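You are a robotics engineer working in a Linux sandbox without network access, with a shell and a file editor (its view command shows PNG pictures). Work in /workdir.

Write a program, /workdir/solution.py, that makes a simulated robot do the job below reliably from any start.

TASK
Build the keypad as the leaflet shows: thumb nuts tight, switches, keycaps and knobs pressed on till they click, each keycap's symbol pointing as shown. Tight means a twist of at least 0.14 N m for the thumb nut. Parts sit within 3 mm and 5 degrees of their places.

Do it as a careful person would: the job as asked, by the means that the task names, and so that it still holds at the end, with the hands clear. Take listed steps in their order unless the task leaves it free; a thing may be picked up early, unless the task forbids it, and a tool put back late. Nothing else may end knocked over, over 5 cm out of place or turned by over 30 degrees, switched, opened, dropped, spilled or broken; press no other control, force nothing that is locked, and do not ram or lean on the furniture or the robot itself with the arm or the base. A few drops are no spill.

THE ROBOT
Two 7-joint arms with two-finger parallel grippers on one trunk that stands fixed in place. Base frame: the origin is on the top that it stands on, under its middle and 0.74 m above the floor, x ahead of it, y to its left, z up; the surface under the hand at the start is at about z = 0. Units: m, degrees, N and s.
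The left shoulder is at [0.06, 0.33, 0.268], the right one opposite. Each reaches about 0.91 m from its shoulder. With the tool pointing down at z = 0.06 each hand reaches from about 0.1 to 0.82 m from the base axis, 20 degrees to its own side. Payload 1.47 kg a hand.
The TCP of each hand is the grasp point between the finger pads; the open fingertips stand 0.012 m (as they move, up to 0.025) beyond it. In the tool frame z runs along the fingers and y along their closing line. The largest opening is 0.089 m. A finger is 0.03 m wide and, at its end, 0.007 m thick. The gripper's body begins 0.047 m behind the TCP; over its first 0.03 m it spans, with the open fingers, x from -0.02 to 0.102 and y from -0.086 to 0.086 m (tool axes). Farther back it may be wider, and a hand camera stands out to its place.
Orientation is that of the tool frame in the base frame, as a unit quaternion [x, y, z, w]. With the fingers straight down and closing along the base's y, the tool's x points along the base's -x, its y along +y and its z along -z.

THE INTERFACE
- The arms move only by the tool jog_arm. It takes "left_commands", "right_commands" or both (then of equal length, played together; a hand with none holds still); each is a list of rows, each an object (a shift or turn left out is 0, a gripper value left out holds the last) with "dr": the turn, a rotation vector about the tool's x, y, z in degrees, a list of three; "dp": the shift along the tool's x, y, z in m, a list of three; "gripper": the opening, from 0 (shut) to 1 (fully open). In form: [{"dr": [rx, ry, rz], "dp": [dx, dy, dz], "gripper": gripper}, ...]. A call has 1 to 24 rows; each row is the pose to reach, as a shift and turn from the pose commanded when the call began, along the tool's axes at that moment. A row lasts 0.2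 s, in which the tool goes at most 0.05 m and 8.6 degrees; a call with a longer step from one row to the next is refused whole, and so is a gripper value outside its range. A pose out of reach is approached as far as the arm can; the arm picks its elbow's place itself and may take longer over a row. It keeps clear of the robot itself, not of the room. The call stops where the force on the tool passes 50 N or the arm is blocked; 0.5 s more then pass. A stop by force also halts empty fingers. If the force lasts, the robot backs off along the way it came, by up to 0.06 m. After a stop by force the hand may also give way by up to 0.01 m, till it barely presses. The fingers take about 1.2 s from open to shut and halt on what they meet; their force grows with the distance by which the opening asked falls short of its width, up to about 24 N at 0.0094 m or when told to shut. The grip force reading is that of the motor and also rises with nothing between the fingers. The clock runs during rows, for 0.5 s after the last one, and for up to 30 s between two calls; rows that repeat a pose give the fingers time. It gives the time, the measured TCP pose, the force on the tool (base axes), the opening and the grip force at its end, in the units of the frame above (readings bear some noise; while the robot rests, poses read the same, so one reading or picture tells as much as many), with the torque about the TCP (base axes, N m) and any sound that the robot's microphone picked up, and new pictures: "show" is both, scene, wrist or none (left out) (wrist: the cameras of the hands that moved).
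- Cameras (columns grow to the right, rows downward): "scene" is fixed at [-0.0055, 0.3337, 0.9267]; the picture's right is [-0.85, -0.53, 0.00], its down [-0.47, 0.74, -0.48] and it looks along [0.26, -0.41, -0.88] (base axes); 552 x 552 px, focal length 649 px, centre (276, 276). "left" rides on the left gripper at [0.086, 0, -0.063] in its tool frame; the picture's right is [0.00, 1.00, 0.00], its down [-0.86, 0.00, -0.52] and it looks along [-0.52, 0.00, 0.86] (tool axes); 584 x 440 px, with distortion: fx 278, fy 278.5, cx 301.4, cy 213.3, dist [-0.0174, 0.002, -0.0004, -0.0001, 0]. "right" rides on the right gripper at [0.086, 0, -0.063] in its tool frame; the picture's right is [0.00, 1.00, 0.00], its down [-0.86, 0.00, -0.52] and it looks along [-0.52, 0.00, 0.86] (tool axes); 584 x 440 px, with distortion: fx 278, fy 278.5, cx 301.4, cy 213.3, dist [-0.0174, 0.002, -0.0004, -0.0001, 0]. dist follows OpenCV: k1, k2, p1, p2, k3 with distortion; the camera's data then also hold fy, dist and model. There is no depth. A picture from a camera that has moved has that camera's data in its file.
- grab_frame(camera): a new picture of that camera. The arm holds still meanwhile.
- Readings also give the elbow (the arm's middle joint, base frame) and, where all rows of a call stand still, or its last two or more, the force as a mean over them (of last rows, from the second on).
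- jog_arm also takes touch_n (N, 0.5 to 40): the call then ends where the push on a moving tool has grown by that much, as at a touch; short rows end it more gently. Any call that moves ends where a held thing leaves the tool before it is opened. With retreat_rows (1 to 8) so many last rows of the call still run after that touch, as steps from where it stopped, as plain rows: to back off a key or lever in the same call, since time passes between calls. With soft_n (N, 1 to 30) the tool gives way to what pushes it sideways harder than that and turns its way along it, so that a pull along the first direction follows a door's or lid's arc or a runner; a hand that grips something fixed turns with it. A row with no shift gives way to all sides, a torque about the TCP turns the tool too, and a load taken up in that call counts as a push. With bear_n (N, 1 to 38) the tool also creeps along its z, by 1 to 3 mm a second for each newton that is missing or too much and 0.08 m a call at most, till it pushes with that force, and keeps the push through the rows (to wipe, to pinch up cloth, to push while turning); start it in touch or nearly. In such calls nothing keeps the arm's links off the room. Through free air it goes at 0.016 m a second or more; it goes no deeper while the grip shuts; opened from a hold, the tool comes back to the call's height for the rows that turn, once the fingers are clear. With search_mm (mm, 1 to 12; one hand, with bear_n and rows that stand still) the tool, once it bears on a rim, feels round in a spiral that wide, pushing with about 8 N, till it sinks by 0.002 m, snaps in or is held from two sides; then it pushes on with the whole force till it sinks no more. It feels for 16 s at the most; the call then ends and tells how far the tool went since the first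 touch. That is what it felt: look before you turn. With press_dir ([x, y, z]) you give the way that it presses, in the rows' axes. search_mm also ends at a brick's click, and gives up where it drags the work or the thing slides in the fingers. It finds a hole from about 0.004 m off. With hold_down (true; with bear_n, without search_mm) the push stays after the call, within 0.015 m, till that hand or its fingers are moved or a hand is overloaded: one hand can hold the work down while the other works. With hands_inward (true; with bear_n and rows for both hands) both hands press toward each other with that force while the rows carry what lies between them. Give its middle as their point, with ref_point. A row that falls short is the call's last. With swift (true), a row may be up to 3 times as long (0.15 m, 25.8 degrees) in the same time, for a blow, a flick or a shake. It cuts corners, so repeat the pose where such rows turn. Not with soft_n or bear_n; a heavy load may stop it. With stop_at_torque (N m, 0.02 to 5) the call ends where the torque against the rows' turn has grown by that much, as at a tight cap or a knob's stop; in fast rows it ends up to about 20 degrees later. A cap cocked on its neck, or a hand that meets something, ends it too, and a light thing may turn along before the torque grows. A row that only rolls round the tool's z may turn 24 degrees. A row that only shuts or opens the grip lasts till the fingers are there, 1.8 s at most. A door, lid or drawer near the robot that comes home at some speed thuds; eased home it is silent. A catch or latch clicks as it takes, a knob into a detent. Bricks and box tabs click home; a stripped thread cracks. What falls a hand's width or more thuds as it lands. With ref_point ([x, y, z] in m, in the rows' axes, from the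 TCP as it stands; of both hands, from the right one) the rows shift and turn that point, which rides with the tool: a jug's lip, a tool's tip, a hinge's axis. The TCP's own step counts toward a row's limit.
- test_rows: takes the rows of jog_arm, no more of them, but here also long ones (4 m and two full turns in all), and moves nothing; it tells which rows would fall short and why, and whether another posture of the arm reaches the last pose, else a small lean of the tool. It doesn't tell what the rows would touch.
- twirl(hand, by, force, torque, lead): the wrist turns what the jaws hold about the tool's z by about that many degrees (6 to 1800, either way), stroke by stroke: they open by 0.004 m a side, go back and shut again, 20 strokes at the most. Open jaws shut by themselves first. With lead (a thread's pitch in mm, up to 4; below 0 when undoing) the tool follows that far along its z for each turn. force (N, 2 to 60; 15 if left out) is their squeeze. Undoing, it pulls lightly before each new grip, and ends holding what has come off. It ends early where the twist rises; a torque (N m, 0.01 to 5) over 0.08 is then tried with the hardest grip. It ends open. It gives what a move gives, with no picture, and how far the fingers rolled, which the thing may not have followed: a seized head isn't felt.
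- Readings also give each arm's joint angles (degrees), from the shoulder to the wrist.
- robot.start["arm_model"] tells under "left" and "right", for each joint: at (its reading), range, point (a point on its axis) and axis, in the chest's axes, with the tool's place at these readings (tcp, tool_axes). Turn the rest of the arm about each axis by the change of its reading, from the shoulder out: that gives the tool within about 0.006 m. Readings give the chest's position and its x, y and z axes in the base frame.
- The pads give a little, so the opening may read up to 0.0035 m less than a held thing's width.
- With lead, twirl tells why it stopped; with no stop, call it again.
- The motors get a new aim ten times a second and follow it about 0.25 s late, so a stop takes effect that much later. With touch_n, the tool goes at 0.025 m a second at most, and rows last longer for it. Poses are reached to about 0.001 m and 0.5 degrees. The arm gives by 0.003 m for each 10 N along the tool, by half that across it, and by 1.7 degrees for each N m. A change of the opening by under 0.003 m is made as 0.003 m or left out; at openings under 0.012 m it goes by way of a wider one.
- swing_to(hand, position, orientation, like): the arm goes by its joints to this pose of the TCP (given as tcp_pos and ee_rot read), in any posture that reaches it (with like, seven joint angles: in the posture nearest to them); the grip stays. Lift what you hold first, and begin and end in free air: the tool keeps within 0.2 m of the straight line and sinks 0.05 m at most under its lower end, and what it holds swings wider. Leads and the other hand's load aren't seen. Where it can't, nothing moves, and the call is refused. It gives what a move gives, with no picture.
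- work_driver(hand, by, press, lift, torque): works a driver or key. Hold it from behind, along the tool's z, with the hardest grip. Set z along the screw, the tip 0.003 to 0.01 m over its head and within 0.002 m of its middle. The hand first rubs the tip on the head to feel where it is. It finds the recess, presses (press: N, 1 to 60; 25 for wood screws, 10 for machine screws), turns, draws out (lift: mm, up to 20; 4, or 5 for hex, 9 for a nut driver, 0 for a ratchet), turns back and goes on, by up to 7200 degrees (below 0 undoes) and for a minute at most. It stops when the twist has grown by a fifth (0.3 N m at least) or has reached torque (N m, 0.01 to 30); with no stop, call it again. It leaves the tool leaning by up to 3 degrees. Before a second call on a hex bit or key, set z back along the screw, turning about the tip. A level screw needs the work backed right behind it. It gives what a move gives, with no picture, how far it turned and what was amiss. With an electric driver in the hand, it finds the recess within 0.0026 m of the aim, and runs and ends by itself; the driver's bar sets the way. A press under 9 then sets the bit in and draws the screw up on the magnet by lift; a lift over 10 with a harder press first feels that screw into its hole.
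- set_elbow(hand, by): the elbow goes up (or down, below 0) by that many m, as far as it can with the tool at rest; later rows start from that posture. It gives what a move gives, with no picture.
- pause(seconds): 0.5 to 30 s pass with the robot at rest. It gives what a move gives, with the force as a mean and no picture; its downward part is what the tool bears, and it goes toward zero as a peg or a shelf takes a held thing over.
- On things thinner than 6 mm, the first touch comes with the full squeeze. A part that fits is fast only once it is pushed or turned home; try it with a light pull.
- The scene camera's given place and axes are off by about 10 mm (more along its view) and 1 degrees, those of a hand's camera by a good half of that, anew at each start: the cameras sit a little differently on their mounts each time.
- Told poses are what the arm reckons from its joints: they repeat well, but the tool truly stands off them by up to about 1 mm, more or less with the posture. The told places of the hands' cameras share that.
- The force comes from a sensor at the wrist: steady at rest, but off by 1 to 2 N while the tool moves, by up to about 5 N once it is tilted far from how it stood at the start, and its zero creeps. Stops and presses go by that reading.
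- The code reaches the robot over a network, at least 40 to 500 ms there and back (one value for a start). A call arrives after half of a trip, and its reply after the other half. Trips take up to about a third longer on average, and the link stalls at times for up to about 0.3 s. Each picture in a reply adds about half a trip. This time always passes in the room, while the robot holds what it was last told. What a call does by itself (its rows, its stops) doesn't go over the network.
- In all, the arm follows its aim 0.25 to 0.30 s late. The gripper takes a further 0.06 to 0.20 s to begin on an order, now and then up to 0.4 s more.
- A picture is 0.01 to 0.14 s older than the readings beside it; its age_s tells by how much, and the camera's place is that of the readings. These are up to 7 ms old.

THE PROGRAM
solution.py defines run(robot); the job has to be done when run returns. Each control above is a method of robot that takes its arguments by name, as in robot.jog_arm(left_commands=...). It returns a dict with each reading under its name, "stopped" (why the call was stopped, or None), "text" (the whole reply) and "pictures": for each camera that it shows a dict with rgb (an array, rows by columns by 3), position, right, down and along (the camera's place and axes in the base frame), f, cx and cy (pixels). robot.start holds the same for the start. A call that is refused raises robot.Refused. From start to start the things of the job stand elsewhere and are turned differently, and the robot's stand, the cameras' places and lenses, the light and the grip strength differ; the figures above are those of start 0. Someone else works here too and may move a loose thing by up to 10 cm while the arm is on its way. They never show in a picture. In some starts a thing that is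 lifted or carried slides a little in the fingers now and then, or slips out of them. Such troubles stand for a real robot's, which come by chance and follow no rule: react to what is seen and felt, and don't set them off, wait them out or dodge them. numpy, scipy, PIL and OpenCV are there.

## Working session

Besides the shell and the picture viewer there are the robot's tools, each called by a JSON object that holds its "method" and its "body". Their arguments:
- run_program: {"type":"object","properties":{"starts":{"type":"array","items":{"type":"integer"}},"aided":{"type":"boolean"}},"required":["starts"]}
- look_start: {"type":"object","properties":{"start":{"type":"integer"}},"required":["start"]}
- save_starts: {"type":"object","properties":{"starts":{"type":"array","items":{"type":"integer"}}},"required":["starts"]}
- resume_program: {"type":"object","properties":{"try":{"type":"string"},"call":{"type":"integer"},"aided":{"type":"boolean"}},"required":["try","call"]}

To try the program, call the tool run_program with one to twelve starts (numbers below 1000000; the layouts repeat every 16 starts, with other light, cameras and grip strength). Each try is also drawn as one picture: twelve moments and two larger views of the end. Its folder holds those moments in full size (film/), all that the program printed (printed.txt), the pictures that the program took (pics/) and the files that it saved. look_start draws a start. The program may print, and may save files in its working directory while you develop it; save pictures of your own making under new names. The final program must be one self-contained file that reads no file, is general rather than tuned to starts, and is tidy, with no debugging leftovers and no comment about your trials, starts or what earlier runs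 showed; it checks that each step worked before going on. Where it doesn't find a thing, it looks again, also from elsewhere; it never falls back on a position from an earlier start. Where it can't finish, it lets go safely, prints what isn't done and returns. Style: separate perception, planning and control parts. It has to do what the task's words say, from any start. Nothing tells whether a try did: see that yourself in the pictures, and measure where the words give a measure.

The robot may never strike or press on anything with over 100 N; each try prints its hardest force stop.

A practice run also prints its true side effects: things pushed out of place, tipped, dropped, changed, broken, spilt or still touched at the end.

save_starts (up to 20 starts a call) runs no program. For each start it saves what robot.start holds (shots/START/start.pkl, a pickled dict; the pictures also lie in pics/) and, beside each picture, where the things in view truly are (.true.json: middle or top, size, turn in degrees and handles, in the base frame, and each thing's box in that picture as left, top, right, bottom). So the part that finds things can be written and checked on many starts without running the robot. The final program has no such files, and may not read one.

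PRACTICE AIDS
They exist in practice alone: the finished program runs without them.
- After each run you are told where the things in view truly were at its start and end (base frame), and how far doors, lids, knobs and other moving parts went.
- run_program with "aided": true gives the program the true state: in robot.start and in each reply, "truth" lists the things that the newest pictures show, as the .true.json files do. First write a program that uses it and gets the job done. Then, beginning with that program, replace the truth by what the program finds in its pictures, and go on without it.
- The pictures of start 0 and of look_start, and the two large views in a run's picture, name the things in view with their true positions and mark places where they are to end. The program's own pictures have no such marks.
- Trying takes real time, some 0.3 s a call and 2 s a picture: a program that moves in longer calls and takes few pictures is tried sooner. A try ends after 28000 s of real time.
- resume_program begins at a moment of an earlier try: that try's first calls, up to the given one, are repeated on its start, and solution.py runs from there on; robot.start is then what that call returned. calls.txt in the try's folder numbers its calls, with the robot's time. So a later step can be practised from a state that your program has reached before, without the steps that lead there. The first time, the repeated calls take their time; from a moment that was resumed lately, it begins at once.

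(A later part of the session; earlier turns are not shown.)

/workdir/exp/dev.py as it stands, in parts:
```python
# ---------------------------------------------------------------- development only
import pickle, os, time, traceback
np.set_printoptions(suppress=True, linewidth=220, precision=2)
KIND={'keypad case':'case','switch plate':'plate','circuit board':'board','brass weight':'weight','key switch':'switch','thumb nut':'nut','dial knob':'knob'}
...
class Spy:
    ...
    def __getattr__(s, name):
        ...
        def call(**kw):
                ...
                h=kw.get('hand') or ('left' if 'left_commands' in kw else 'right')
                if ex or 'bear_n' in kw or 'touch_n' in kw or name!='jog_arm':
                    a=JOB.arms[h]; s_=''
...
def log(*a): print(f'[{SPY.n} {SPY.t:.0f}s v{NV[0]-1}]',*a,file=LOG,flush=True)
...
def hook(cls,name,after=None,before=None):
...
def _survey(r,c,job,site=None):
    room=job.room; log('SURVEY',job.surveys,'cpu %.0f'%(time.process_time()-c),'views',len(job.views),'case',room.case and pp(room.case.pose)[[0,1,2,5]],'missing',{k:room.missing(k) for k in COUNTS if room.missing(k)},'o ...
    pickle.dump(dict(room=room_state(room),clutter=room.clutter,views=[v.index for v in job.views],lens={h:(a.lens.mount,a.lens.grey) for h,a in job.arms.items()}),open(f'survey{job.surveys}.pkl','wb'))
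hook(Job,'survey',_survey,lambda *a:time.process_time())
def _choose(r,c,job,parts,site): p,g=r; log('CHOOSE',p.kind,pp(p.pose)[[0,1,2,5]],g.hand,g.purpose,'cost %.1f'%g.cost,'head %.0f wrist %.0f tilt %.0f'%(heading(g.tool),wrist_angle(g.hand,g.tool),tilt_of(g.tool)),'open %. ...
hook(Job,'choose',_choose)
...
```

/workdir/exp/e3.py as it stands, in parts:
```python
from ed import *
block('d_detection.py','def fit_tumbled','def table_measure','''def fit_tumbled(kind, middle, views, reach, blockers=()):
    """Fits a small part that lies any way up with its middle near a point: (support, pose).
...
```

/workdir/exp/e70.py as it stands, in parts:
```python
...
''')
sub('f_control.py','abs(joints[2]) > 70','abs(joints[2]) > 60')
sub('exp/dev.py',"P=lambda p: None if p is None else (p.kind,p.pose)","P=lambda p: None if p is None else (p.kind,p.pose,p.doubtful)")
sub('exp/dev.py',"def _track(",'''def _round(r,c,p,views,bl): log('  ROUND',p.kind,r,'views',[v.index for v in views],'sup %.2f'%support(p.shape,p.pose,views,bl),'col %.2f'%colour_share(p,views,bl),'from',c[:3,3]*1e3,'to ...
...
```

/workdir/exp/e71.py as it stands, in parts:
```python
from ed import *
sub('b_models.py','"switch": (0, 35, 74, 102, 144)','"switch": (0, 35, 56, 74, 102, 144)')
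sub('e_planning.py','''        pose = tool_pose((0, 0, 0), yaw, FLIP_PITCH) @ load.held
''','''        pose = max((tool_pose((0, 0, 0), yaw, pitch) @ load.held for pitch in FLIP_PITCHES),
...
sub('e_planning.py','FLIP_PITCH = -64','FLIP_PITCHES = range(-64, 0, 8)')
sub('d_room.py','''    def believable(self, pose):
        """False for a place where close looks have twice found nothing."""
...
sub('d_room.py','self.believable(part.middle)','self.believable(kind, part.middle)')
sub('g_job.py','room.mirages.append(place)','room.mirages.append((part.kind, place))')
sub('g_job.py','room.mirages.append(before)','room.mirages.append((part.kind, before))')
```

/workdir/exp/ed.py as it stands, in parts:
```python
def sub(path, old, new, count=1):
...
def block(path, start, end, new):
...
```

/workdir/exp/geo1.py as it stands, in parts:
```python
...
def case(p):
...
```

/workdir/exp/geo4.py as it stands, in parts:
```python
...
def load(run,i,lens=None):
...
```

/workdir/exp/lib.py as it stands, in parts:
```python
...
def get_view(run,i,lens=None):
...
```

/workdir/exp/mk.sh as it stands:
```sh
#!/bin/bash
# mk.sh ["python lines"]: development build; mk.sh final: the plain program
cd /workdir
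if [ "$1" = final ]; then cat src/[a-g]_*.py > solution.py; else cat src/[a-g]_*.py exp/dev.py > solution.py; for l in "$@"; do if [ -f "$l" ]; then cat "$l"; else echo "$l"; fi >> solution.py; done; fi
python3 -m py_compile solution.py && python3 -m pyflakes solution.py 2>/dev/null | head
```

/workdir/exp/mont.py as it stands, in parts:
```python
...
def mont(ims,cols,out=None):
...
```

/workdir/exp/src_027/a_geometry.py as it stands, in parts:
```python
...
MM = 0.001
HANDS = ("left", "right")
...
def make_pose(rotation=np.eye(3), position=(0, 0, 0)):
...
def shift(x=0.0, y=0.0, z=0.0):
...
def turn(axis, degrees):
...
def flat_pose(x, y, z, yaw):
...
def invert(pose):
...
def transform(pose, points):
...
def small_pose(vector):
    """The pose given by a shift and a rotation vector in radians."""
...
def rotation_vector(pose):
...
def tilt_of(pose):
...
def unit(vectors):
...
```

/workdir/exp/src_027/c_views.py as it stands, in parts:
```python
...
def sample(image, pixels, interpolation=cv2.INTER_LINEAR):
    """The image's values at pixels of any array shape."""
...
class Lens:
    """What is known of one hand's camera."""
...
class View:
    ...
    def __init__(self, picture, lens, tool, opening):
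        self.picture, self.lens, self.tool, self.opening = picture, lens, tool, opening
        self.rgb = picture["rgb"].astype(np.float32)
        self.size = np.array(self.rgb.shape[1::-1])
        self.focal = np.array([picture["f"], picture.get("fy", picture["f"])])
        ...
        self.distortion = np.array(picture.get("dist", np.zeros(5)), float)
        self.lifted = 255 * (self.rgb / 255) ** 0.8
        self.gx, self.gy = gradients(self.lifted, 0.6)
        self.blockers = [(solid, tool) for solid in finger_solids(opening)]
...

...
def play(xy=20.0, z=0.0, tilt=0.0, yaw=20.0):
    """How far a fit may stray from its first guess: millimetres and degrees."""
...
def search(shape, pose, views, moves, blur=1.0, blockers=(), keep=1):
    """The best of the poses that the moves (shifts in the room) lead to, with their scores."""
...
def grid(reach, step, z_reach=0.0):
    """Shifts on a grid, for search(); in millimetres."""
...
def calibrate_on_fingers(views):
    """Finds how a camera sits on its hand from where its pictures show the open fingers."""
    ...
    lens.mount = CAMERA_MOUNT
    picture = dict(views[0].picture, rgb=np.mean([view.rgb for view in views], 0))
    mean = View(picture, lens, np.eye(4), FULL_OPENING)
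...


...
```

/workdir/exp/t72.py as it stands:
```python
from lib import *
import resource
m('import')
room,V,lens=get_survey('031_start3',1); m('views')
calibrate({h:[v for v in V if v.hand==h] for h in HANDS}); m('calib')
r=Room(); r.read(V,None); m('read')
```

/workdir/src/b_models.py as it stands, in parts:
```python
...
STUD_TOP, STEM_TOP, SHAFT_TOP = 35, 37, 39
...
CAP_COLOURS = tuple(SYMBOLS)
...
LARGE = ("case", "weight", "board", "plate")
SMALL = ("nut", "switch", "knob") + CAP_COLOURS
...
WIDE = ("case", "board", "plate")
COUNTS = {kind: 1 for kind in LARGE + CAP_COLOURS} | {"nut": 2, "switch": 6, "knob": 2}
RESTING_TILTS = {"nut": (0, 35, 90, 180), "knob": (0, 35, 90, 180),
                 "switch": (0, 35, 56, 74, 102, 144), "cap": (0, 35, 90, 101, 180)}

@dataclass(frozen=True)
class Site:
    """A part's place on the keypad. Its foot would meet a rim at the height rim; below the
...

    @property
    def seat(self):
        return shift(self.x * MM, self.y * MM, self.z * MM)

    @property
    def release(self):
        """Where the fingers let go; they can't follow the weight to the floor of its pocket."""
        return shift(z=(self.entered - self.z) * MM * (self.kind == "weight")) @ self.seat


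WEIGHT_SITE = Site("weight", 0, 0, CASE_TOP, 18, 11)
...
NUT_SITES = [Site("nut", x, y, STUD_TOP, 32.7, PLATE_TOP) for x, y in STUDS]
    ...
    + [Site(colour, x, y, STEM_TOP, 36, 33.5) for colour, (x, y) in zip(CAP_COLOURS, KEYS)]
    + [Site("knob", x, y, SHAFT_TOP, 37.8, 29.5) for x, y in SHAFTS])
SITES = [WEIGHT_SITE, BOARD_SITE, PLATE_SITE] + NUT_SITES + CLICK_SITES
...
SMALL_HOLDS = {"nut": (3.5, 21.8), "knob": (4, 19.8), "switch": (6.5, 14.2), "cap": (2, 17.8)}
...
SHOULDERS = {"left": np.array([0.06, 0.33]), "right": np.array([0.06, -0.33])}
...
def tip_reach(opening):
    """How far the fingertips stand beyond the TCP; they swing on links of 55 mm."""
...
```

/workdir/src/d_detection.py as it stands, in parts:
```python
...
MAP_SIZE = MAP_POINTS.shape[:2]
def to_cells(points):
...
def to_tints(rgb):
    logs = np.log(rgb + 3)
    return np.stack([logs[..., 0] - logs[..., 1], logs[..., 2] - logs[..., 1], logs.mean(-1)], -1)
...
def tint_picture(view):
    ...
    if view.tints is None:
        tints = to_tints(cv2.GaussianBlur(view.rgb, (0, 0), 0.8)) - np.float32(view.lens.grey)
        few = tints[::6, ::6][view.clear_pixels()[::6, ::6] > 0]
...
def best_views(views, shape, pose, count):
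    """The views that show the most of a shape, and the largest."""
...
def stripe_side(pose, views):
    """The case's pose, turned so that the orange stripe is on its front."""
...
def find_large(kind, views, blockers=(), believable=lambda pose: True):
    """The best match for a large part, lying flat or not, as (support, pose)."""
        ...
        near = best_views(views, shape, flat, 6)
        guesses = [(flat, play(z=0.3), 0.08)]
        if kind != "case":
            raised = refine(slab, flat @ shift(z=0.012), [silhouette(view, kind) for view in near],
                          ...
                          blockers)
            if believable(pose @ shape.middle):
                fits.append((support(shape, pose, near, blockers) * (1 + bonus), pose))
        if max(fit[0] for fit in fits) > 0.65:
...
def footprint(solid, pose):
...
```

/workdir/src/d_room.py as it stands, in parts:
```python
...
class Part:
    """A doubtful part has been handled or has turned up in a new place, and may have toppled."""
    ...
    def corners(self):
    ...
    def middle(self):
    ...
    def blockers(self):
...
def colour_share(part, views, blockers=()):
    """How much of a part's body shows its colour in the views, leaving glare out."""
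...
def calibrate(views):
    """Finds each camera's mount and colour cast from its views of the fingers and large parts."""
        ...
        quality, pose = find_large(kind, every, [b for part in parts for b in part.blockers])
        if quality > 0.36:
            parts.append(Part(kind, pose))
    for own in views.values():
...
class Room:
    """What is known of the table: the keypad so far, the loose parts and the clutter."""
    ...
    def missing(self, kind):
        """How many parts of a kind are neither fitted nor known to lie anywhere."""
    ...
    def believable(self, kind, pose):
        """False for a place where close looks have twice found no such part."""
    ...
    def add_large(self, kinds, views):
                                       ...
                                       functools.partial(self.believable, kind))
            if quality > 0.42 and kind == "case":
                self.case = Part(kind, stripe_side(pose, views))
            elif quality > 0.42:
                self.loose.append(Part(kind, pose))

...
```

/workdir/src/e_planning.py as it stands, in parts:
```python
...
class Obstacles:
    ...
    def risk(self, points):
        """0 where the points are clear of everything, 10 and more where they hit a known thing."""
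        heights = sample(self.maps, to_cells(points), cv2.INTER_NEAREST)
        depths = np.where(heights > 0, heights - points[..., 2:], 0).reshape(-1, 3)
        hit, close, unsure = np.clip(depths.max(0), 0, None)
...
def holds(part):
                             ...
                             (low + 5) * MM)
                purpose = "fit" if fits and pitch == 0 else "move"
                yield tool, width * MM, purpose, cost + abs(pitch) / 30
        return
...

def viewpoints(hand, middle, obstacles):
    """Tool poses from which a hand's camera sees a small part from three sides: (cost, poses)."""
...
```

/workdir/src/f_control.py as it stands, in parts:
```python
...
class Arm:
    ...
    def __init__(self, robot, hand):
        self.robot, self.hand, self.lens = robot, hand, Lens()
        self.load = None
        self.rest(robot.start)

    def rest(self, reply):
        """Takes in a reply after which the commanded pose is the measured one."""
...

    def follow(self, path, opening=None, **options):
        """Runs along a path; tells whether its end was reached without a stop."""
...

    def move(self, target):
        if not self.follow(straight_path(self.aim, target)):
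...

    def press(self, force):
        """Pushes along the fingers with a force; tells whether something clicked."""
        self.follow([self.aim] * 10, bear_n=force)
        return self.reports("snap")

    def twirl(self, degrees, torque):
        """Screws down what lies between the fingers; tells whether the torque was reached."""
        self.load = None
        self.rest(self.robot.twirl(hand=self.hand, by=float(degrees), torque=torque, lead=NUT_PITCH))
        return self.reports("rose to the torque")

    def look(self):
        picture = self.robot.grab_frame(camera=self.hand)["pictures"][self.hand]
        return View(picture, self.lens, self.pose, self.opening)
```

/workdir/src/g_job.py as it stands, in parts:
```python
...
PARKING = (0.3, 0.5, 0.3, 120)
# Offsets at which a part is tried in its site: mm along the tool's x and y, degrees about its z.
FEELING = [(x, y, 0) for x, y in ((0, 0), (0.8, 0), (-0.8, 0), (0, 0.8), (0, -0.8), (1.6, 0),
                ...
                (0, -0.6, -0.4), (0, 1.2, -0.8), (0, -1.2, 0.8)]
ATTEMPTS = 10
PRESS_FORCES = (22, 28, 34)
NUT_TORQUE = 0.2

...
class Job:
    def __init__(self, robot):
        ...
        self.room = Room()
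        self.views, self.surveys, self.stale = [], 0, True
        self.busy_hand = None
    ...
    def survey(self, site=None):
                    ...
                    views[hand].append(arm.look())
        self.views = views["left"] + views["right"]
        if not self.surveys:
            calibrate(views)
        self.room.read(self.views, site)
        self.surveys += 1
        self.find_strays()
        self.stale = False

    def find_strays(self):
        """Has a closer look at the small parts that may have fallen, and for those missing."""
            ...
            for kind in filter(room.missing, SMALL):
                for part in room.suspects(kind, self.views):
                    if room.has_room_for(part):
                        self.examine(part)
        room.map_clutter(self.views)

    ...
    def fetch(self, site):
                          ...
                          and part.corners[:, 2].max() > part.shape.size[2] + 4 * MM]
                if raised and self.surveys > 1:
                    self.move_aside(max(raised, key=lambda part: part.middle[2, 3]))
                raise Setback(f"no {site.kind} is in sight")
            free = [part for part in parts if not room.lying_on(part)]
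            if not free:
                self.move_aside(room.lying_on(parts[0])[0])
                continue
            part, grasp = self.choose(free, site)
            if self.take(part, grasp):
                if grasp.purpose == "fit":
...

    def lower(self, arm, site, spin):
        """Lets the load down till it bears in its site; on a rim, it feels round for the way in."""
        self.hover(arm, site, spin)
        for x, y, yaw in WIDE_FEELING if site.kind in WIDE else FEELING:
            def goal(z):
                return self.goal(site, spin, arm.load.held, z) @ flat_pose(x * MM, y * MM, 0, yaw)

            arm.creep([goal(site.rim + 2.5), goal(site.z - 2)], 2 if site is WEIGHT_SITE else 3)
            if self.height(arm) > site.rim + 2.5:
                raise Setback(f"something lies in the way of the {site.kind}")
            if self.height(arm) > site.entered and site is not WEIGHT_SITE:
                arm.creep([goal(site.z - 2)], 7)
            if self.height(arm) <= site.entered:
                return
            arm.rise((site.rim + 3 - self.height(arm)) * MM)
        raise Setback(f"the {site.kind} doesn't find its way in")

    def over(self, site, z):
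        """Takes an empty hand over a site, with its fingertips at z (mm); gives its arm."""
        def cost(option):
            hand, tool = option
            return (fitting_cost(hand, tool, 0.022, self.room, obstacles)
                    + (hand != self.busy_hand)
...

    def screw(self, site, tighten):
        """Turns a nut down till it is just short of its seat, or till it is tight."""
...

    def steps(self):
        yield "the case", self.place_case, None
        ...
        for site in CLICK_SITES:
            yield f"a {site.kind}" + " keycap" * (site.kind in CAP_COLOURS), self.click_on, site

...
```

```bash
cd /workdir/exp && cat > e72.py <<'EOF'
from ed import *
# ---- memory
sub('c_views.py','''        self.rgb = picture["rgb"].astype(np.float32)
''','''        self.rgb = np.ascontiguousarray(picture["rgb"], np.uint8)
''')
sub('c_views.py','''        self.lifted = 255 * (self.rgb / 255) ** 0.8
''','')
sub('c_views.py','''    @property
    def camera(self):''','''    @property
    def lifted(self):
        """The picture with its dark tones brightened."""
        return cv2.LUT(self.rgb, np.float32(255 * np.linspace(0, 1, 256) ** 0.8))

    @property
    def camera(self):''')
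sub('c_views.py','rgb=np.mean([view.rgb for view in views], 0))','rgb=np.mean([view.rgb for view in views], 0).round())')
sub('d_detection.py','np.log(rgb + 3)','np.log(np.float32(rgb) + 3)')
sub('d_detection.py','cv2.GaussianBlur(view.rgb, (0, 0), 0.8)','cv2.GaussianBlur(np.float32(view.rgb), (0, 0), 0.8)')
sub('g_job.py','self.views, self.surveys, self.stale = [], 0, True','self.surveys, self.stale = 0, True')
sub('g_job.py','''        self.views = views["left"] + views["right"]
        if not self.surveys:
            calibrate(views)
        self.room.read(self.views, site)
        self.surveys += 1
        self.find_strays()
''','''        if not self.surveys:
            calibrate(views)
        self.surveys += 1
        self.room.read(views["left"] + views["right"], site)
        self.find_strays(views["left"] + views["right"])
''')
sub('g_job.py','def find_strays(self):','def find_strays(self, views):')
sub('g_job.py','room.suspects(kind, self.views)','room.suspects(kind, views)')
sub('g_job.py','room.map_clutter(self.views)','room.map_clutter(views)')
sub('exp/dev.py',"'views',len(job.views),","'views',len(job.views),'mem',resource.getrusage(0).ru_maxrss>>10,")
sub('exp/dev.py',"views=[v.index for v in job.views]","views=job.views")
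sub('exp/dev.py',"import pickle,","import re, resource, pickle,")
sub('exp/dev.py',"def _choose(","hook(Job,'find_strays',None,lambda job,views:setattr(job,'views',[v.index for v in views]))\ndef _choose(")
# ---- control
block('f_control.py','    def follow(self','    def move(self','''    def jog(self, leg, opening=None, **options):
        """Plays one call's worth of poses; tells whether they ran without a stop."""
        self.reply = self.robot.jog_arm(**self.rows(leg, opening), **options)
        if not self.reply["stopped"]:
            self.aim = leg[-1]
        elif self.reports("lies on the row's line"):
            nearest = min(leg, key=lambda pose: abs(pose[2, 3] - self.pose[2, 3]))
            self.aim = shift(z=self.pose[2, 3] - nearest[2, 3]) @ nearest
        else:
            self.rest(self.reply)
        if self.load and (self.reports("left the tool") or self.opening < 0.5 * self.load.width):
            kind, self.load = self.load.part.kind, None
            raise Setback(f"the {NAMES[kind]} slipped out of the fingers")
        return not self.reply["stopped"]

    def arrive(self):
        """Gives a lagging arm time; tells whether it has come to its aim."""
        for _ in range(3):
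            error = invert(self.aim) @ self.pose
            if np.linalg.norm(error[:3, 3]) < 3 * MM:
                self.aim_samples = min(self.aim_samples + 1, 8)
                error = np.r_[error[:3, 3], np.radians(rotation_vector(error))]
                self.aim = self.aim @ small_pose(error / self.aim_samples)
                return True
            if self.reports("out of reach") or not self.jog([self.aim] * 4):
                break
        self.rest(self.reply)
        return False

    def follow(self, path, opening=None, **options):
        """Runs along a path; tells whether its end was reached without a stop."""
        return all(self.jog(path[first:first + CALL_ROWS], opening, **options) and self.arrive()
                   for first in range(0, len(path), CALL_ROWS))

''')
block('f_control.py','    def press(self','    def twirl(self','''    def press(self, force):
        """Pushes down in small steps, up to a force or a click; tells whether it clicked.

        Under load the arm bends away from its shoulder, so each step leads a little toward it.
        """
        idle, clicked = np.array(self.reading("wrist_force")), False
        inward = unit(SHOULDERS[self.hand] - self.aim[:2, 3])
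        for _ in range(14):
            push = self.reading("wrist_force") - idle
            if clicked or push[2] > force or self.reports("50 N"):
                break
            depth = np.clip(0.3 * (force + 2 - push[2]), 1, 2.5)
            step = np.r_[0.4 * depth * inward + 0.15 * push[:2], -depth] * MM
            self.jog([shift(*step) @ self.aim] * 3)
            clicked = self.reports("snap")
        self.jog([make_pose(self.aim[:3, :3], self.pose[:3, 3])] * 2)
        self.rest(self.reply)
        return clicked

''')
sub('f_control.py','''            if clicked or push[2] > force or self.reports("50 N"):
                break
            depth = np.clip(0.3 * (force + 2 - push[2]), 1, 2.5)
            step = np.r_[0.4 * depth * inward + 0.15 * push[:2], -depth] * MM
            self.jog([shift(*step) @ self.aim] * 3)
            clicked = self.reports("snap")
''','''            depth = np.clip(0.3 * (force + 2 - push[2]), 1, 2.5)
            step = np.r_[0.4 * depth * inward + 0.15 * push[:2], -depth] * MM
            stopped = push[2] > force or not self.jog([shift(*step) @ self.aim] * 3)
            clicked = self.reports("snap")
            if clicked or stopped:
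                break
''')
sub('f_control.py','''        self.load = None
        self.rest(robot.start)
''','''        self.load = None
        self.trim = np.zeros(3)  # The offset at which its last parts found their way in.
        self.rest(robot.start)
''')
sub('b_models.py','RESTING_TILTS = {','''NAMES = ({kind: kind for kind in LARGE + SMALL} | {"nut": "thumb nut"}
         | {colour: f"{colour} keycap" for colour in CAP_COLOURS})
RESTING_TILTS = {''')
sub('b_models.py','Site("knob", x, y, SHAFT_TOP, 37.8, 29.5)','Site("knob", x, y, SHAFT_TOP, 35, 29.5)')
sub('b_models.py','''@dataclass(frozen=True)
class Site:''','''@dataclass(frozen=True)
class Site:''')
sub('b_models.py','''    @property
    def seat(self):''','''    @property
    def name(self):
        return NAMES[self.kind]

    @property
    def seat(self):''')
sub('d_room.py','''    @property
    def shape(self):''','''    @property
    def name(self):
        return NAMES[self.kind]

    @property
    def shape(self):''')
import re
s=open('/workdir/src/g_job.py').read(); s=re.sub(r'\{((?:site|part|load\.part|parts\[0\]))\.kind\}',r'{\1.name}',s); open('/workdir/src/g_job.py','w').write(s)
# ---- feeling
block('g_job.py','# Offsets at which a part is tried','ATTEMPTS = ','')
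sub('g_job.py','PRESS_FORCES = (22, 28, 34)\n','GRIP_PUSH, TIP_PUSH = 22, 34\n')
sub('e_planning.py','def viewpoints(','''def feeling(kind, heights):
    """Offsets at which to try a part in its site: mm along the tool's x and y, degrees about z.

    Each lies next to the one at which the part has sunk most, by the heights noted so far.
    """
    if kind in WIDE:
        spots = [(x, y, yaw) for x in (0, -1, 1) for y in (0, 0.6, -0.6, 1.2, -1.2)
                 for yaw in (0, 0.4, -0.4) if y or not yaw]
    else:
        step = 0.9 if kind == "weight" else 0.6
        spots = [(step * (i + j / 2), step * j * 0.866, 0) for i in range(-3, 4) for j in range(-3, 4)]
    best = (0, 0, 0)
    for _ in range(19):
        spot = min(spots, key=lambda spot: math.dist(spot, best) + 0.4 * math.hypot(*spot))
        spots.remove(spot)
        yield spot
        best = min(heights, key=lambda spot: heights[spot] + 0.4 * math.hypot(*spot))


def viewpoints(''')
block('g_job.py','    def lower(self','    def over(self','''    def lower(self, arm, site, spin):
        """Lets the load down till it bears in its site; on a rim, it feels round for the way in."""
        self.hover(arm, site, spin)
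        heights = {}
        for spot in feeling(site.kind, heights):
            x, y, yaw = arm.trim + spot
            above, below = (self.goal(site, spin, arm.load.held, z) @ flat_pose(x * MM, y * MM, 0, yaw)
                            for z in (site.rim + 2.5, site.z - 2))
            arm.creep([above, below], 2 if site is WEIGHT_SITE else 3)
            if self.height(arm) > site.rim + 2.5:
                raise Setback(f"something lies in the way of the {site.name}")
            if self.height(arm) > site.entered and site.kind in WIDE + ("nut",):
                arm.creep([below], 7)
            heights[spot] = self.height(arm)
            if heights[spot] <= site.entered:
                arm.trim += 0.7 * np.array(spot) * (site.kind in SMALL)
                return
            arm.rise((site.rim + 3 - heights[spot]) * MM)
        arm.trim[:] = 0
        raise Setback(f"the {site.name} doesn't find its way in")

''')
block('g_job.py','    def screw(self','    def steps(self','''    def screw(self, site, leave=0.0):
        """Turns a nut down till so many millimetres are left; with none, till it is tight."""
        tight = False
        for _ in range(8):
            arm = self.over(site, 55)
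            arm.grip(0.032)
            rest = self.check(arm, site)[2, 3] / MM
            if rest < leave + 0.6 if leave else tight and rest < 1.5:
                return
            tips = (site.z + rest + SMALL_HOLDS["nut"][0]) * MM + tip_reach(0.022)
            tool = self.room.case.pose @ tool_pose(
                (site.x * MM, site.y * MM, tips), heading(invert(self.room.case.pose) @ arm.pose))
            arm.move(shift(z=0.016) @ tool)
            if arm.creep([shift(z=0.013) @ tool, tool], 4):
                raise Setback("something is in the way of the fingers at the thumb nut")
            turns = (rest - leave if leave else rest + 1.5) / NUT_PITCH
            tight = arm.twirl(np.clip(360 * turns, 180, 1000), NUT_TORQUE)
            arm.rise(0.025)
        raise Setback("a thumb nut doesn't run down")

    def start_nut(self, site):
        """The first nut stays well short of the plate, which it would lever off the other stud."""
        if self.room.on_site is None:
            self.clear_keypad()
            arm, spin = self.fetch(site)
            self.lower(arm, site, spin)
            arm.twirl(1000, NUT_TORQUE)
            arm.rise(0.025)
        self.screw(site, 2.0 if site == NUT_SITES[0] else 1.0)
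        self.room.take_in(site)

    def tighten_nuts(self, _):
        for site in NUT_SITES + NUT_SITES[:1]:
            self.screw(site)

    def click_on(self, site):
        """Presses a part home in the grip; if it doesn't click, then with the fingertips."""
        clicked = False
        if self.room.on_site is None:
            self.clear_keypad()
            arm, spin = self.fetch(site)
            self.lower(arm, site, spin)
            clicked = arm.reports("snap") or arm.press(GRIP_PUSH)
            arm.release(0.007)
            arm.rise(0.03)
            self.check(arm, site)
        if not clicked:
            arm = self.over(site, 60)
            self.feel_top(arm, site.z)
            clicked = arm.reports("snap") or arm.press(TIP_PUSH)
            arm.rise(0.02)
            arm.grip(0.03)
            if self.check(arm, site)[2, 3] > 0.6 * MM and not clicked:
                raise Setback(f"the {site.name} didn't click")
        self.room.take_in(site)

''')
sub('g_job.py','''            yield f"a {site.kind}" + " keycap" * (site.kind in CAP_COLOURS), self.click_on, site''','''            yield f"a {site.name}", self.click_on, site''')
sub('exp/dev.py',"if ex or 'bear_n' in kw","if ex or PRESSING or 'bear_n' in kw")
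sub('exp/dev.py',"def _choose(","PRESSING=[]; hook(Arm,'press',lambda r,c,a,f:(PRESSING.clear(),log('  PRESSED',f,r)),lambda *a:PRESSING.append(1))\ndef _choose(")
EOF
python3 e72.py; head -24 ../src/a_geometry.py; python3 t72.py
cat > t73.py <<'EOF'
from lib import *
import os
def first_survey(run):
    f=f'/workdir/exp/cal_{run}.pkl'; lens={h:Lens() for h in HANDS}
    V=[get_view(run,i,lens) for i in range(16) if os.path.exists(f'/workdir/runs/{run}/view{i:03d}.pkl')]
    if os.path.exists(f):
        for h,(m,g) in pickle.load(open(f,'rb')).items(): lens[h].mount,lens[h].grey=m,g
    else:
        calibrate({h:[v for v in V if v.hand==h] for h in HANDS}); pickle.dump({h:(l.mount,l.grey) for h,l in lens.items()},open(f,'wb'))
    T={}
    for v in V:
        for t in v.d['truth']: T[tuple(t['centre'])]=dict(t,kind=KIND.get(t['name'],t['name'].split()[0]))
    return V,list(T.values())
if __name__=='__main__':
  for run in sys.argv[1:]:
    V,T=first_survey(run); B=[]; out=[]
    for kind in ('board','plate','case','weight'):
        c=np.array([t['centre'] for t in T if t['kind']==kind][:1]).reshape(-1); s=kind
        for bel in (lambda p:True, lambda p:len(c)==0 or np.linalg.norm(p[:2,3]-c[:2])>0.05):
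            q,pose=find_large(kind,V,B,bel)
            if pose is None: s+=' | none'; continue
            p=Part(kind,pose); e=np.linalg.norm(p.middle[:2,3]-c[:2])*1e3 if len(c) else -1
            s+=' | %.2f c%.2f low%.0f t%.0f e%.0f'%(q,colour_share(p,best_views(V,p.shape,pose,6),B),p.corners[:,2].min()*1e3,tilt_of(pose),e)
            if e>50 or e<0: break
            keep=p.blockers
        if 'keep' in dir(): B=B+keep; del keep
        out.append(s)
    print(run[4:],'; '.join(out),flush=True)
EOF
(python3 t73.py 031_start{0,2,3,4,5,6,7} > o1.txt 2>&1 & python3 t73.py 031_start{8,9,11,13,14} 032_start12 027_start10 027_start1 > o2.txt 2>&1; wait); cat o1.txt o2.txt
```

```text
"""Builds the six-key shortcut keypad with a two-armed robot.

The file has five parts: geometry and part models, perception, planning,
control, and the job that ties them together. Lengths are in metres and angles
in degrees; part models are written in millimetres. Poses are 4 x 4 matrices.
"""

import functools
import itertools
import re
from dataclasses import dataclass, replace

import cv2
import numpy as np
from scipy.spatial.transform import Rotation

MM = 0.001
HANDS = ("left", "right")


# ==========================================================================
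# Geometry
# ==========================================================================

import 91 22121 1s
views 226 58041 1s
calib 391 84640 12s
read 393 93434 28s
start0 board | 0.67 c0.88 low17 t0 e1 | 0.40 c0.61 low18 t0 e75; plate | 0.33 c1.00 low-1 t0 e408; case | 0.72 c0.91 low1 t0 e0 | 0.32 c0.63 low2 t0 e80; weight | 0.63 c0.88 low-0 t0 e1 | 0.53 c0.00 low-21 t49 e280
start2 board | 0.75 c0.88 low5 t5 e1 | 0.42 c0.66 low14 t4 e76; plate | 0.88 c0.87 low15 t0 e0 | 0.34 c0.59 low15 t0 e77; case | 0.93 c0.94 low1 t0 e1 | 0.35 c0.64 low1 t0 e80; weight | 0.82 c0.98 low1 t0 e0 | 0.49 c0.00 low-18 t49 e336
start3 board | 0.87 c0.84 low-0 t8 e1 | 0.35 c0.65 low7 t7 e80; plate | 0.87 c0.90 low15 t0 e1 | 0.35 c1.00 low-1 t0 e416; case | 0.86 c0.91 low1 t0 e0 | 0.34 c0.62 low1 t0 e81; weight | 0.94 c1.00 low1 t0 e0 | 0.51 c0.03 low-19 t51 e388
start4 board | 0.83 c0.45 low-0 t4 e1 | 0.45 c0.39 low-5 t4 e75; plate | 0.89 c0.89 low14 t0 e1 | 0.35 c0.98 low-1 t0 e428; case | 0.87 c0.93 low1 t0 e1 | 0.36 c0.62 low1 t0 e80; weight | 0.51 c0.51 low-15 t44 e7 | 0.21 c0.17 low4 t0 e533
start5 board | 0.86 c0.80 low-0 t6 e1 | 0.47 c0.56 low8 t6 e76; plate | 0.80 c0.89 low15 t0 e1 | 0.38 c1.00 low-0 t0 e415; case | 0.84 c0.90 low0 t0 e1 | 0.40 c0.56 low1 t0 e82; weight | 0.83 c0.97 low1 t0 e1 | 0.51 c0.29 low-13 t0 e335
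start6 board | 0.66 c0.90 low-1 t19 e1 | 0.36 c0.62 low-1 t19 e76; plate | 0.83 c0.90 low14 t0 e0 | 0.40 c0.98 low-1 t0 e437; case | 0.84 c0.94 low1 t0 e0 | 0.33 c0.65 low1 t0 e80; weight | 0.83 c0.91 low1 t0 e1 | 0.24 c0.34 low1 t0 e54
start7 board | 0.80 c0.76 low-0 t0 e1 | 0.35 c0.43 low1 t0 e62; plate | 1.00 c0.89 low13 t0 e0 | 0.36 c0.74 low-0 t0 e455; case | 0.90 c0.91 low1 t0 e1 | 0.35 c0.60 low1 t0 e81; weight | 0.81 c0.99 low1 t0 e1 | 0.37 c0.58 low-11 t13 e349
start8 board | 0.81 c0.92 low18 t0 e2 | 0.41 c0.65 low18 t0 e76; plate | 0.33 c0.82 low-1 t0 e257; case | 0.86 c0.93 low1 t0 e0 | 0.35 c0.64 low1 t0 e81; weight | 0.84 c1.00 low1 t0 e0 | 0.47 c0.03 low-19 t48 e286
start9 board | 0.77 c0.72 low-1 t8 e3 | 0.40 c0.47 low7 t8 e77; plate | 0.66 c0.89 low14 t0 e0 | 0.30 c0.98 low7 t0 e401; case | 0.84 c0.90 low1 t0 e2 | 0.36 c0.57 low1 t0 e79; weight | 0.76 c0.96 low1 t0 e2 | 0.44 c0.68 low-0 t0 e374
start11 board | 0.93 c0.66 low9 t0 e1 | 0.30 c0.43 low9 t0 e84; plate | 0.89 c0.90 low14 t0 e0 | 0.34 c1.00 low2 t0 e414; case | 0.89 c0.94 low0 t0 e1 | 0.32 c0.65 low1 t0 e81; weight | 0.44 c0.00 low-20 t49 e370
start13 board | 0.81 c0.85 low-1 t8 e1 | 0.30 c0.40 low3 t8 e82; plate | 0.91 c0.89 low15 t0 e0 | 0.35 c1.00 low-5 t1 e419; case | 0.90 c0.90 low1 t0 e1 | 0.34 c0.66 low0 t0 e79; weight | 0.85 c0.99 low1 t0 e1 | 0.49 c0.02 low-20 t46 e424
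start14 board | 0.86 c0.96 low-1 t2 e1 | 0.41 c0.61 low2 t0 e75; plate | 0.94 c0.90 low13 t0 e0 | 0.32 c0.92 low8 t0 e400; case | 0.87 c0.93 low1 t0 e0 | 0.37 c0.65 low-1 t0 e80; weight | 0.79 c0.88 low1 t0 e1 | 0.50 c0.01 low-16 t43 e452
start12 board | 0.82 c0.86 low1 t0 e1 | 0.43 c0.53 low0 t0 e76; plate | 0.92 c0.92 low15 t0 e0 | 0.32 c0.95 low18 t0 e247; case | 0.90 c0.94 low1 t0 e0 | 0.33 c0.62 low1 t0 e81; weight | 0.91 c1.00 low1 t0 e1 | 0.49 c0.06 low-27 t48 e321
start10 board | 0.92 c0.88 low-1 t0 e0 | 0.50 c0.59 low-1 t0 e76; plate | 0.91 c0.89 low14 t0 e1 | 0.33 c0.77 low-2 t0 e225; case | 0.91 c0.92 low1 t0 e1 | 0.37 c0.64 low1 t0 e81; weight | 0.90 c1.00 low0 t0 e1 | 0.47 c0.44 low-5 t0 e211
start1 board | 0.86 c0.90 low-0 t0 e1 | 0.51 c0.63 low0 t0 e76; plate | 0.81 c0.92 low14 t0 e1 | 0.38 c0.55 low14 t0 e84; case | 0.73 c0.95 low1 t0 e0 | 0.27 c0.64 low1 t0 e80; weight | 0.78 c0.99 low1 t0 e0 | 0.40 c0.20 low-6 t0 e350Traceback (most recent call last):
  File "/workdir/exp/e72.py", line 239, in <module>
    sub('g_job.py','''            yield f"a {site.kind}" + " keycap" * (site.kind in CAP_COLOURS), self.click_on, site''','''            yield f"a {site.name}", self.click_on, site''')
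    ~~~^^^^^^^^^^^^^^^^^^^^^^^^^^^^^^^^^^^^^^^^^^^^^^^^^^^^^^^^^^^^^^^^^^^^^^^^^^^^^^^^^^^^^^^^^^^^^^^^^^^^^^^^^^^^^^^^^^^^^^^^^^^^^^^^^^^^^^^^^^^^^^^^^^^^^^^^^^^^^^^^^^^^^^^^^^^^^^^^^
  File "/workdir/exp/ed.py", line 4, in sub
    assert s.count(old)>=1, ('missing', path, old[:70])
           ^^^^^^^^^^^^^^^
AssertionError: ('missing', 'g_job.py', '            yield f"a {site.kind}" + " keycap" * (site.kind in CAP_COL')
```

```bash
cd /workdir/exp && cat > e73.py <<'EOF'
from ed import *
sub('g_job.py','''f"a {site.name}" + " keycap" * (site.kind in CAP_COLOURS)''','''f"a {site.name}"''')
sub('exp/dev.py',"if ex or 'bear_n' in kw","if ex or PRESSING or 'bear_n' in kw")
sub('exp/dev.py',"def _choose(","PRESSING=[]; hook(Arm,'press',lambda r,c,a,f:(PRESSING.clear(),log('  PRESSED',f,r)),lambda *a:PRESSING.append(1))\ndef _choose(")
sub('a_geometry.py','import re\n','import math\n')
sub('d_detection.py','''            if believable(pose @ shape.middle):
''','''            if transform(pose, shape.corners)[:, 2].min() > -4 * MM and believable(pose @ shape.middle):
''')
sub('d_room.py','''            if quality > 0.42 and kind == "case":
                self.case = Part(kind, stripe_side(pose, views))
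            elif quality > 0.42:
''','''            if quality > 0.5 and kind == "case":
                self.case = Part(kind, stripe_side(pose, views))
            elif quality > 0.5:
''')
EOF
python3 e73.py; cat > t74.py <<'EOF'
from t73 import *
for run in sys.argv[1:]:
    V,T=first_survey(run); own={h:[v for v in V if v.hand==h] for h in HANDS}; M={h:own[h][0].lens.mount for h in HANDS}; s=''
    for pre in (1,0):
        for h in HANDS:
            if pre: calibrate_on_fingers(own[h])
            else: own[h][0].lens.mount=M[h]
        B=[]
        for kind in ('board','plate','case','weight'):
            c=np.array([t['centre'] for t in T if t['kind']==kind][:1]).reshape(-1)
            q,pose=find_large(kind,V,B)
            if pose is None: s+=' none'; continue
            p=Part(kind,pose); e=np.linalg.norm(p.middle[:2,3]-c[:2])*1e3 if len(c) else -1
            s+=' %s %.2f t%.0f e%.0f'%(kind[0],q,tilt_of(pose),e)
            if q>0.42: B+=p.blockers
        s+=' ||'
    print(run[4:],s,flush=True)
EOF
(python3 t74.py 031_start{0,2,3,4,5,6,7} > o1.txt 2>&1 & python3 t74.py 031_start{8,9,11,13,14} 032_start12 027_start1 > o2.txt 2>&1; wait); cat o1.txt o2.txt
```

```text
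start0  b 0.76 t0 e1 p 0.34 t0 e405 c 0.77 t0 e1 w 0.73 t0 e1 || b 0.67 t0 e1 p 0.33 t0 e408 c 0.72 t0 e0 w 0.63 t0 e1 ||
start2  b 0.79 t5 e1 p 0.82 t0 e1 c 0.92 t0 e1 w 0.71 t0 e0 || b 0.75 t5 e1 p 0.88 t0 e0 c 0.93 t0 e1 w 0.82 t0 e0 ||
start3  b 0.82 t8 e1 p 0.89 t0 e0 c 0.87 t0 e0 w 0.84 t0 e0 || b 0.87 t8 e1 p 0.87 t0 e1 c 0.86 t0 e0 w 0.94 t0 e0 ||
start4  b 0.80 t4 e1 p 0.77 t0 e1 c 0.71 t0 e1 w 0.45 t0 e8 || b 0.83 t4 e1 p 0.89 t0 e1 c 0.87 t0 e1 w 0.29 t0 e7 ||
start5  b 0.78 t6 e0 p 0.87 t0 e1 c 0.73 t0 e2 w 0.74 t0 e0 || b 0.86 t6 e1 p 0.80 t0 e1 c 0.84 t0 e1 w 0.83 t0 e1 ||
start6  b 0.59 t19 e1 p 0.78 t0 e1 c 0.82 t0 e0 w 0.75 t0 e1 || b 0.66 t19 e1 p 0.83 t0 e0 c 0.84 t0 e0 w 0.83 t0 e1 ||
start7  b 0.72 t0 e1 p 0.67 t0 e1 c 0.72 t0 e0 w 0.80 t5 e1 || b 0.80 t0 e1 p 1.00 t0 e0 c 0.90 t0 e1 w 0.81 t0 e1 ||
start8  b 0.81 t0 e1 p 0.36 t0 e415 c 0.80 t0 e1 w 0.80 t0 e0 || b 0.81 t0 e2 p 0.33 t0 e257 c 0.86 t0 e0 w 0.84 t0 e0 ||
start9  b 0.64 t8 e2 p 0.58 t0 e1 c 0.54 t0 e2 w 0.64 t0 e2 || b 0.77 t8 e3 p 0.66 t0 e0 c 0.84 t0 e2 w 0.76 t0 e2 ||
start11  b 0.87 t0 e1 p 0.92 t0 e0 c 0.89 t0 e1 w 0.53 t0 e15 || b 0.93 t0 e1 p 0.89 t0 e0 c 0.89 t0 e1 w 0.43 t0 e39 ||
start13  b 0.83 t8 e1 p 0.91 t0 e0 c 0.90 t0 e1 w 0.90 t0 e1 || b 0.81 t8 e1 p 0.91 t0 e0 c 0.90 t0 e1 w 0.85 t0 e1 ||
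start14  b 0.81 t2 e1 p 0.88 t0 e0 c 0.79 t0 e1 w 0.77 t0 e0 || b 0.86 t2 e1 p 0.94 t0 e0 c 0.87 t0 e0 w 0.79 t0 e1 ||
start12  b 0.79 t0 e1 p 0.80 t0 e0 c 0.89 t0 e0 w 0.80 t0 e1 || b 0.82 t0 e1 p 0.92 t0 e0 c 0.90 t0 e0 w 0.91 t0 e1 ||
start1  b 0.76 t0 e0 p 0.68 t1 e1 c 0.65 t0 e0 w 0.82 t0 e1 || b 0.86 t0 e1 p 0.81 t0 e1 c 0.73 t0 e0 w 0.78 t0 e0 ||
```

```bash
cd /workdir/exp && cat > e74.py <<'EOF'
from ed import *
sub('d_detection.py','''        guesses = [(flat, play(z=0.3), 0.08)]
''','''        nearby = [search(shape, flat @ turn("z", yaw), near, grid(12, 2), 1.5, blockers)[0]
                  for yaw in range(-9, 10, 3)]
        guesses = [(pose, play(z=0.3), 0.08) for pose in (flat, max(nearby, key=first)[1])]
''')
sub('a_geometry.py','HANDS = ("left", "right")\n','HANDS = ("left", "right")\nfirst = operator.itemgetter(0)  # For sorting pairs of a score and what it belongs to.\n')
sub('a_geometry.py','import math\n','import math\nimport operator\n')
import re,glob
for f in glob.glob('/workdir/src/*.py'):
    s=open(f).read()
    s=re.sub(r'key=lambda (\w+): \1\[0\]\)',r'key=by_score)',s)
    s=re.sub(r'key=lambda (\w+): -\1\[0\]\)',r'key=by_score, reverse=True)',s)
    s=s.replace('key=first)','key=by_score)').replace('first = operator.itemgetter(0)  # For sorting pairs of a score and what it belongs to.','by_score = operator.itemgetter(0)  # Sorts tuples that begin with a score or a cost.')
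    open(f,'w').write(s)
sub('d_room.py','''        if quality > 0.36:
            parts.append''','''        if quality > 0.5:
            parts.append''')
sub('g_job.py','''                self.move_aside(room.lying_on(parts[0])[0])
                continue
''','''                self.move_aside(room.lying_on(parts[0])[0])
                self.survey(site)
                continue
''')
sub('g_job.py','''                if raised and self.surveys > 1:
                    self.move_aside(max(raised, key=lambda part: part.middle[2, 3]))
''','''                if raised and (self.surveys > 1 or site.kind in LARGE):
                    self.move_aside(min(raised, key=lambda part: part.kind == "plate"))
''')
sub('e_planning.py','''        heights = sample(self.maps, to_cells(points), cv2.INTER_NEAREST)
''','''        cells = np.clip(to_cells(points), 0, np.array(MAP_SIZE[::-1]) - 1)
        heights = sample(self.maps, cells, cv2.INTER_NEAREST)
''')
sub('e_planning.py','''                purpose = "fit" if fits and pitch == 0 else "move"
''','''                purpose = "fit" if fits and pitch == 0 and tilt_of(part.pose) < 25 else "move"
''')
EOF
python3 e74.py; grep -n "by_score" ../src/*.py | wc -l; python3 t74.py 031_start4 031_start11 031_start0
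cat > t75.py <<'EOF'
from t73 import *
ims=[]
for run in sys.argv[1:]:
    V,T=first_survey(run); r=Room(); r.read(V,None); print(run,{k:r.missing(k) for k in COUNTS if r.missing(k)})
    im=cv2.applyColorMap(np.uint8(np.clip(r.clutter/0.25,0,1)**0.5*255),cv2.COLORMAP_JET)
    for s,p in r.blockers(): cv2.polylines(im,[footprint(s,p)],True,(255,255,255),1)
    ims.append(cv2.resize(np.ascontiguousarray(im.transpose(1,0,2)[::-1,::-1]),None,fx=0.7,fy=0.7,interpolation=cv2.INTER_AREA))
mont(ims,2,'/workdir/v/a.png')
EOF
python3 t75.py 031_start11 031_start0 031_start5 031_start14
```

```text
13
start4  b 0.80 t4 e1 p 0.77 t0 e1 c 0.72 t0 e1 w 0.83 t0 e1 || b 0.83 t4 e1 p 0.89 t0 e1 c 0.87 t0 e1 w 0.87 t0 e0 ||
start11  b 0.89 t0 e1 p 0.92 t0 e0 c 0.89 t0 e1 w 0.53 t0 e15 || b 0.96 t0 e1 p 0.89 t0 e0 c 0.89 t0 e1 w 0.52 t0 e19 ||
start0  b 0.76 t0 e1 p 0.35 t0 e406 c 0.77 t0 e1 w 0.75 t0 e1 || b 0.67 t0 e1 p 0.35 t0 e406 c 0.72 t0 e0 w 0.65 t0 e1 ||
031_start11 {}
031_start0 {'plate': 1}
031_start5 {}
031_start14 {}
```

View /workdir/v/a.png

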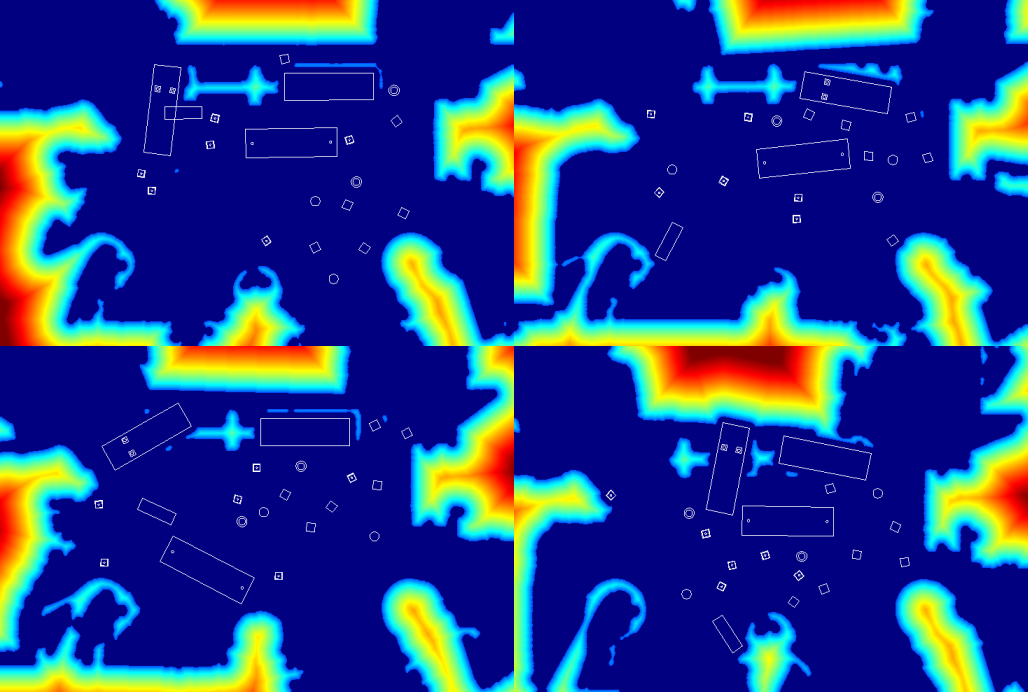

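```bash
cd /workdir && exp/mk.sh && rm -rf runs/031_start{0,4,5,6,8,14}/pics
```

```text
(no output)
```

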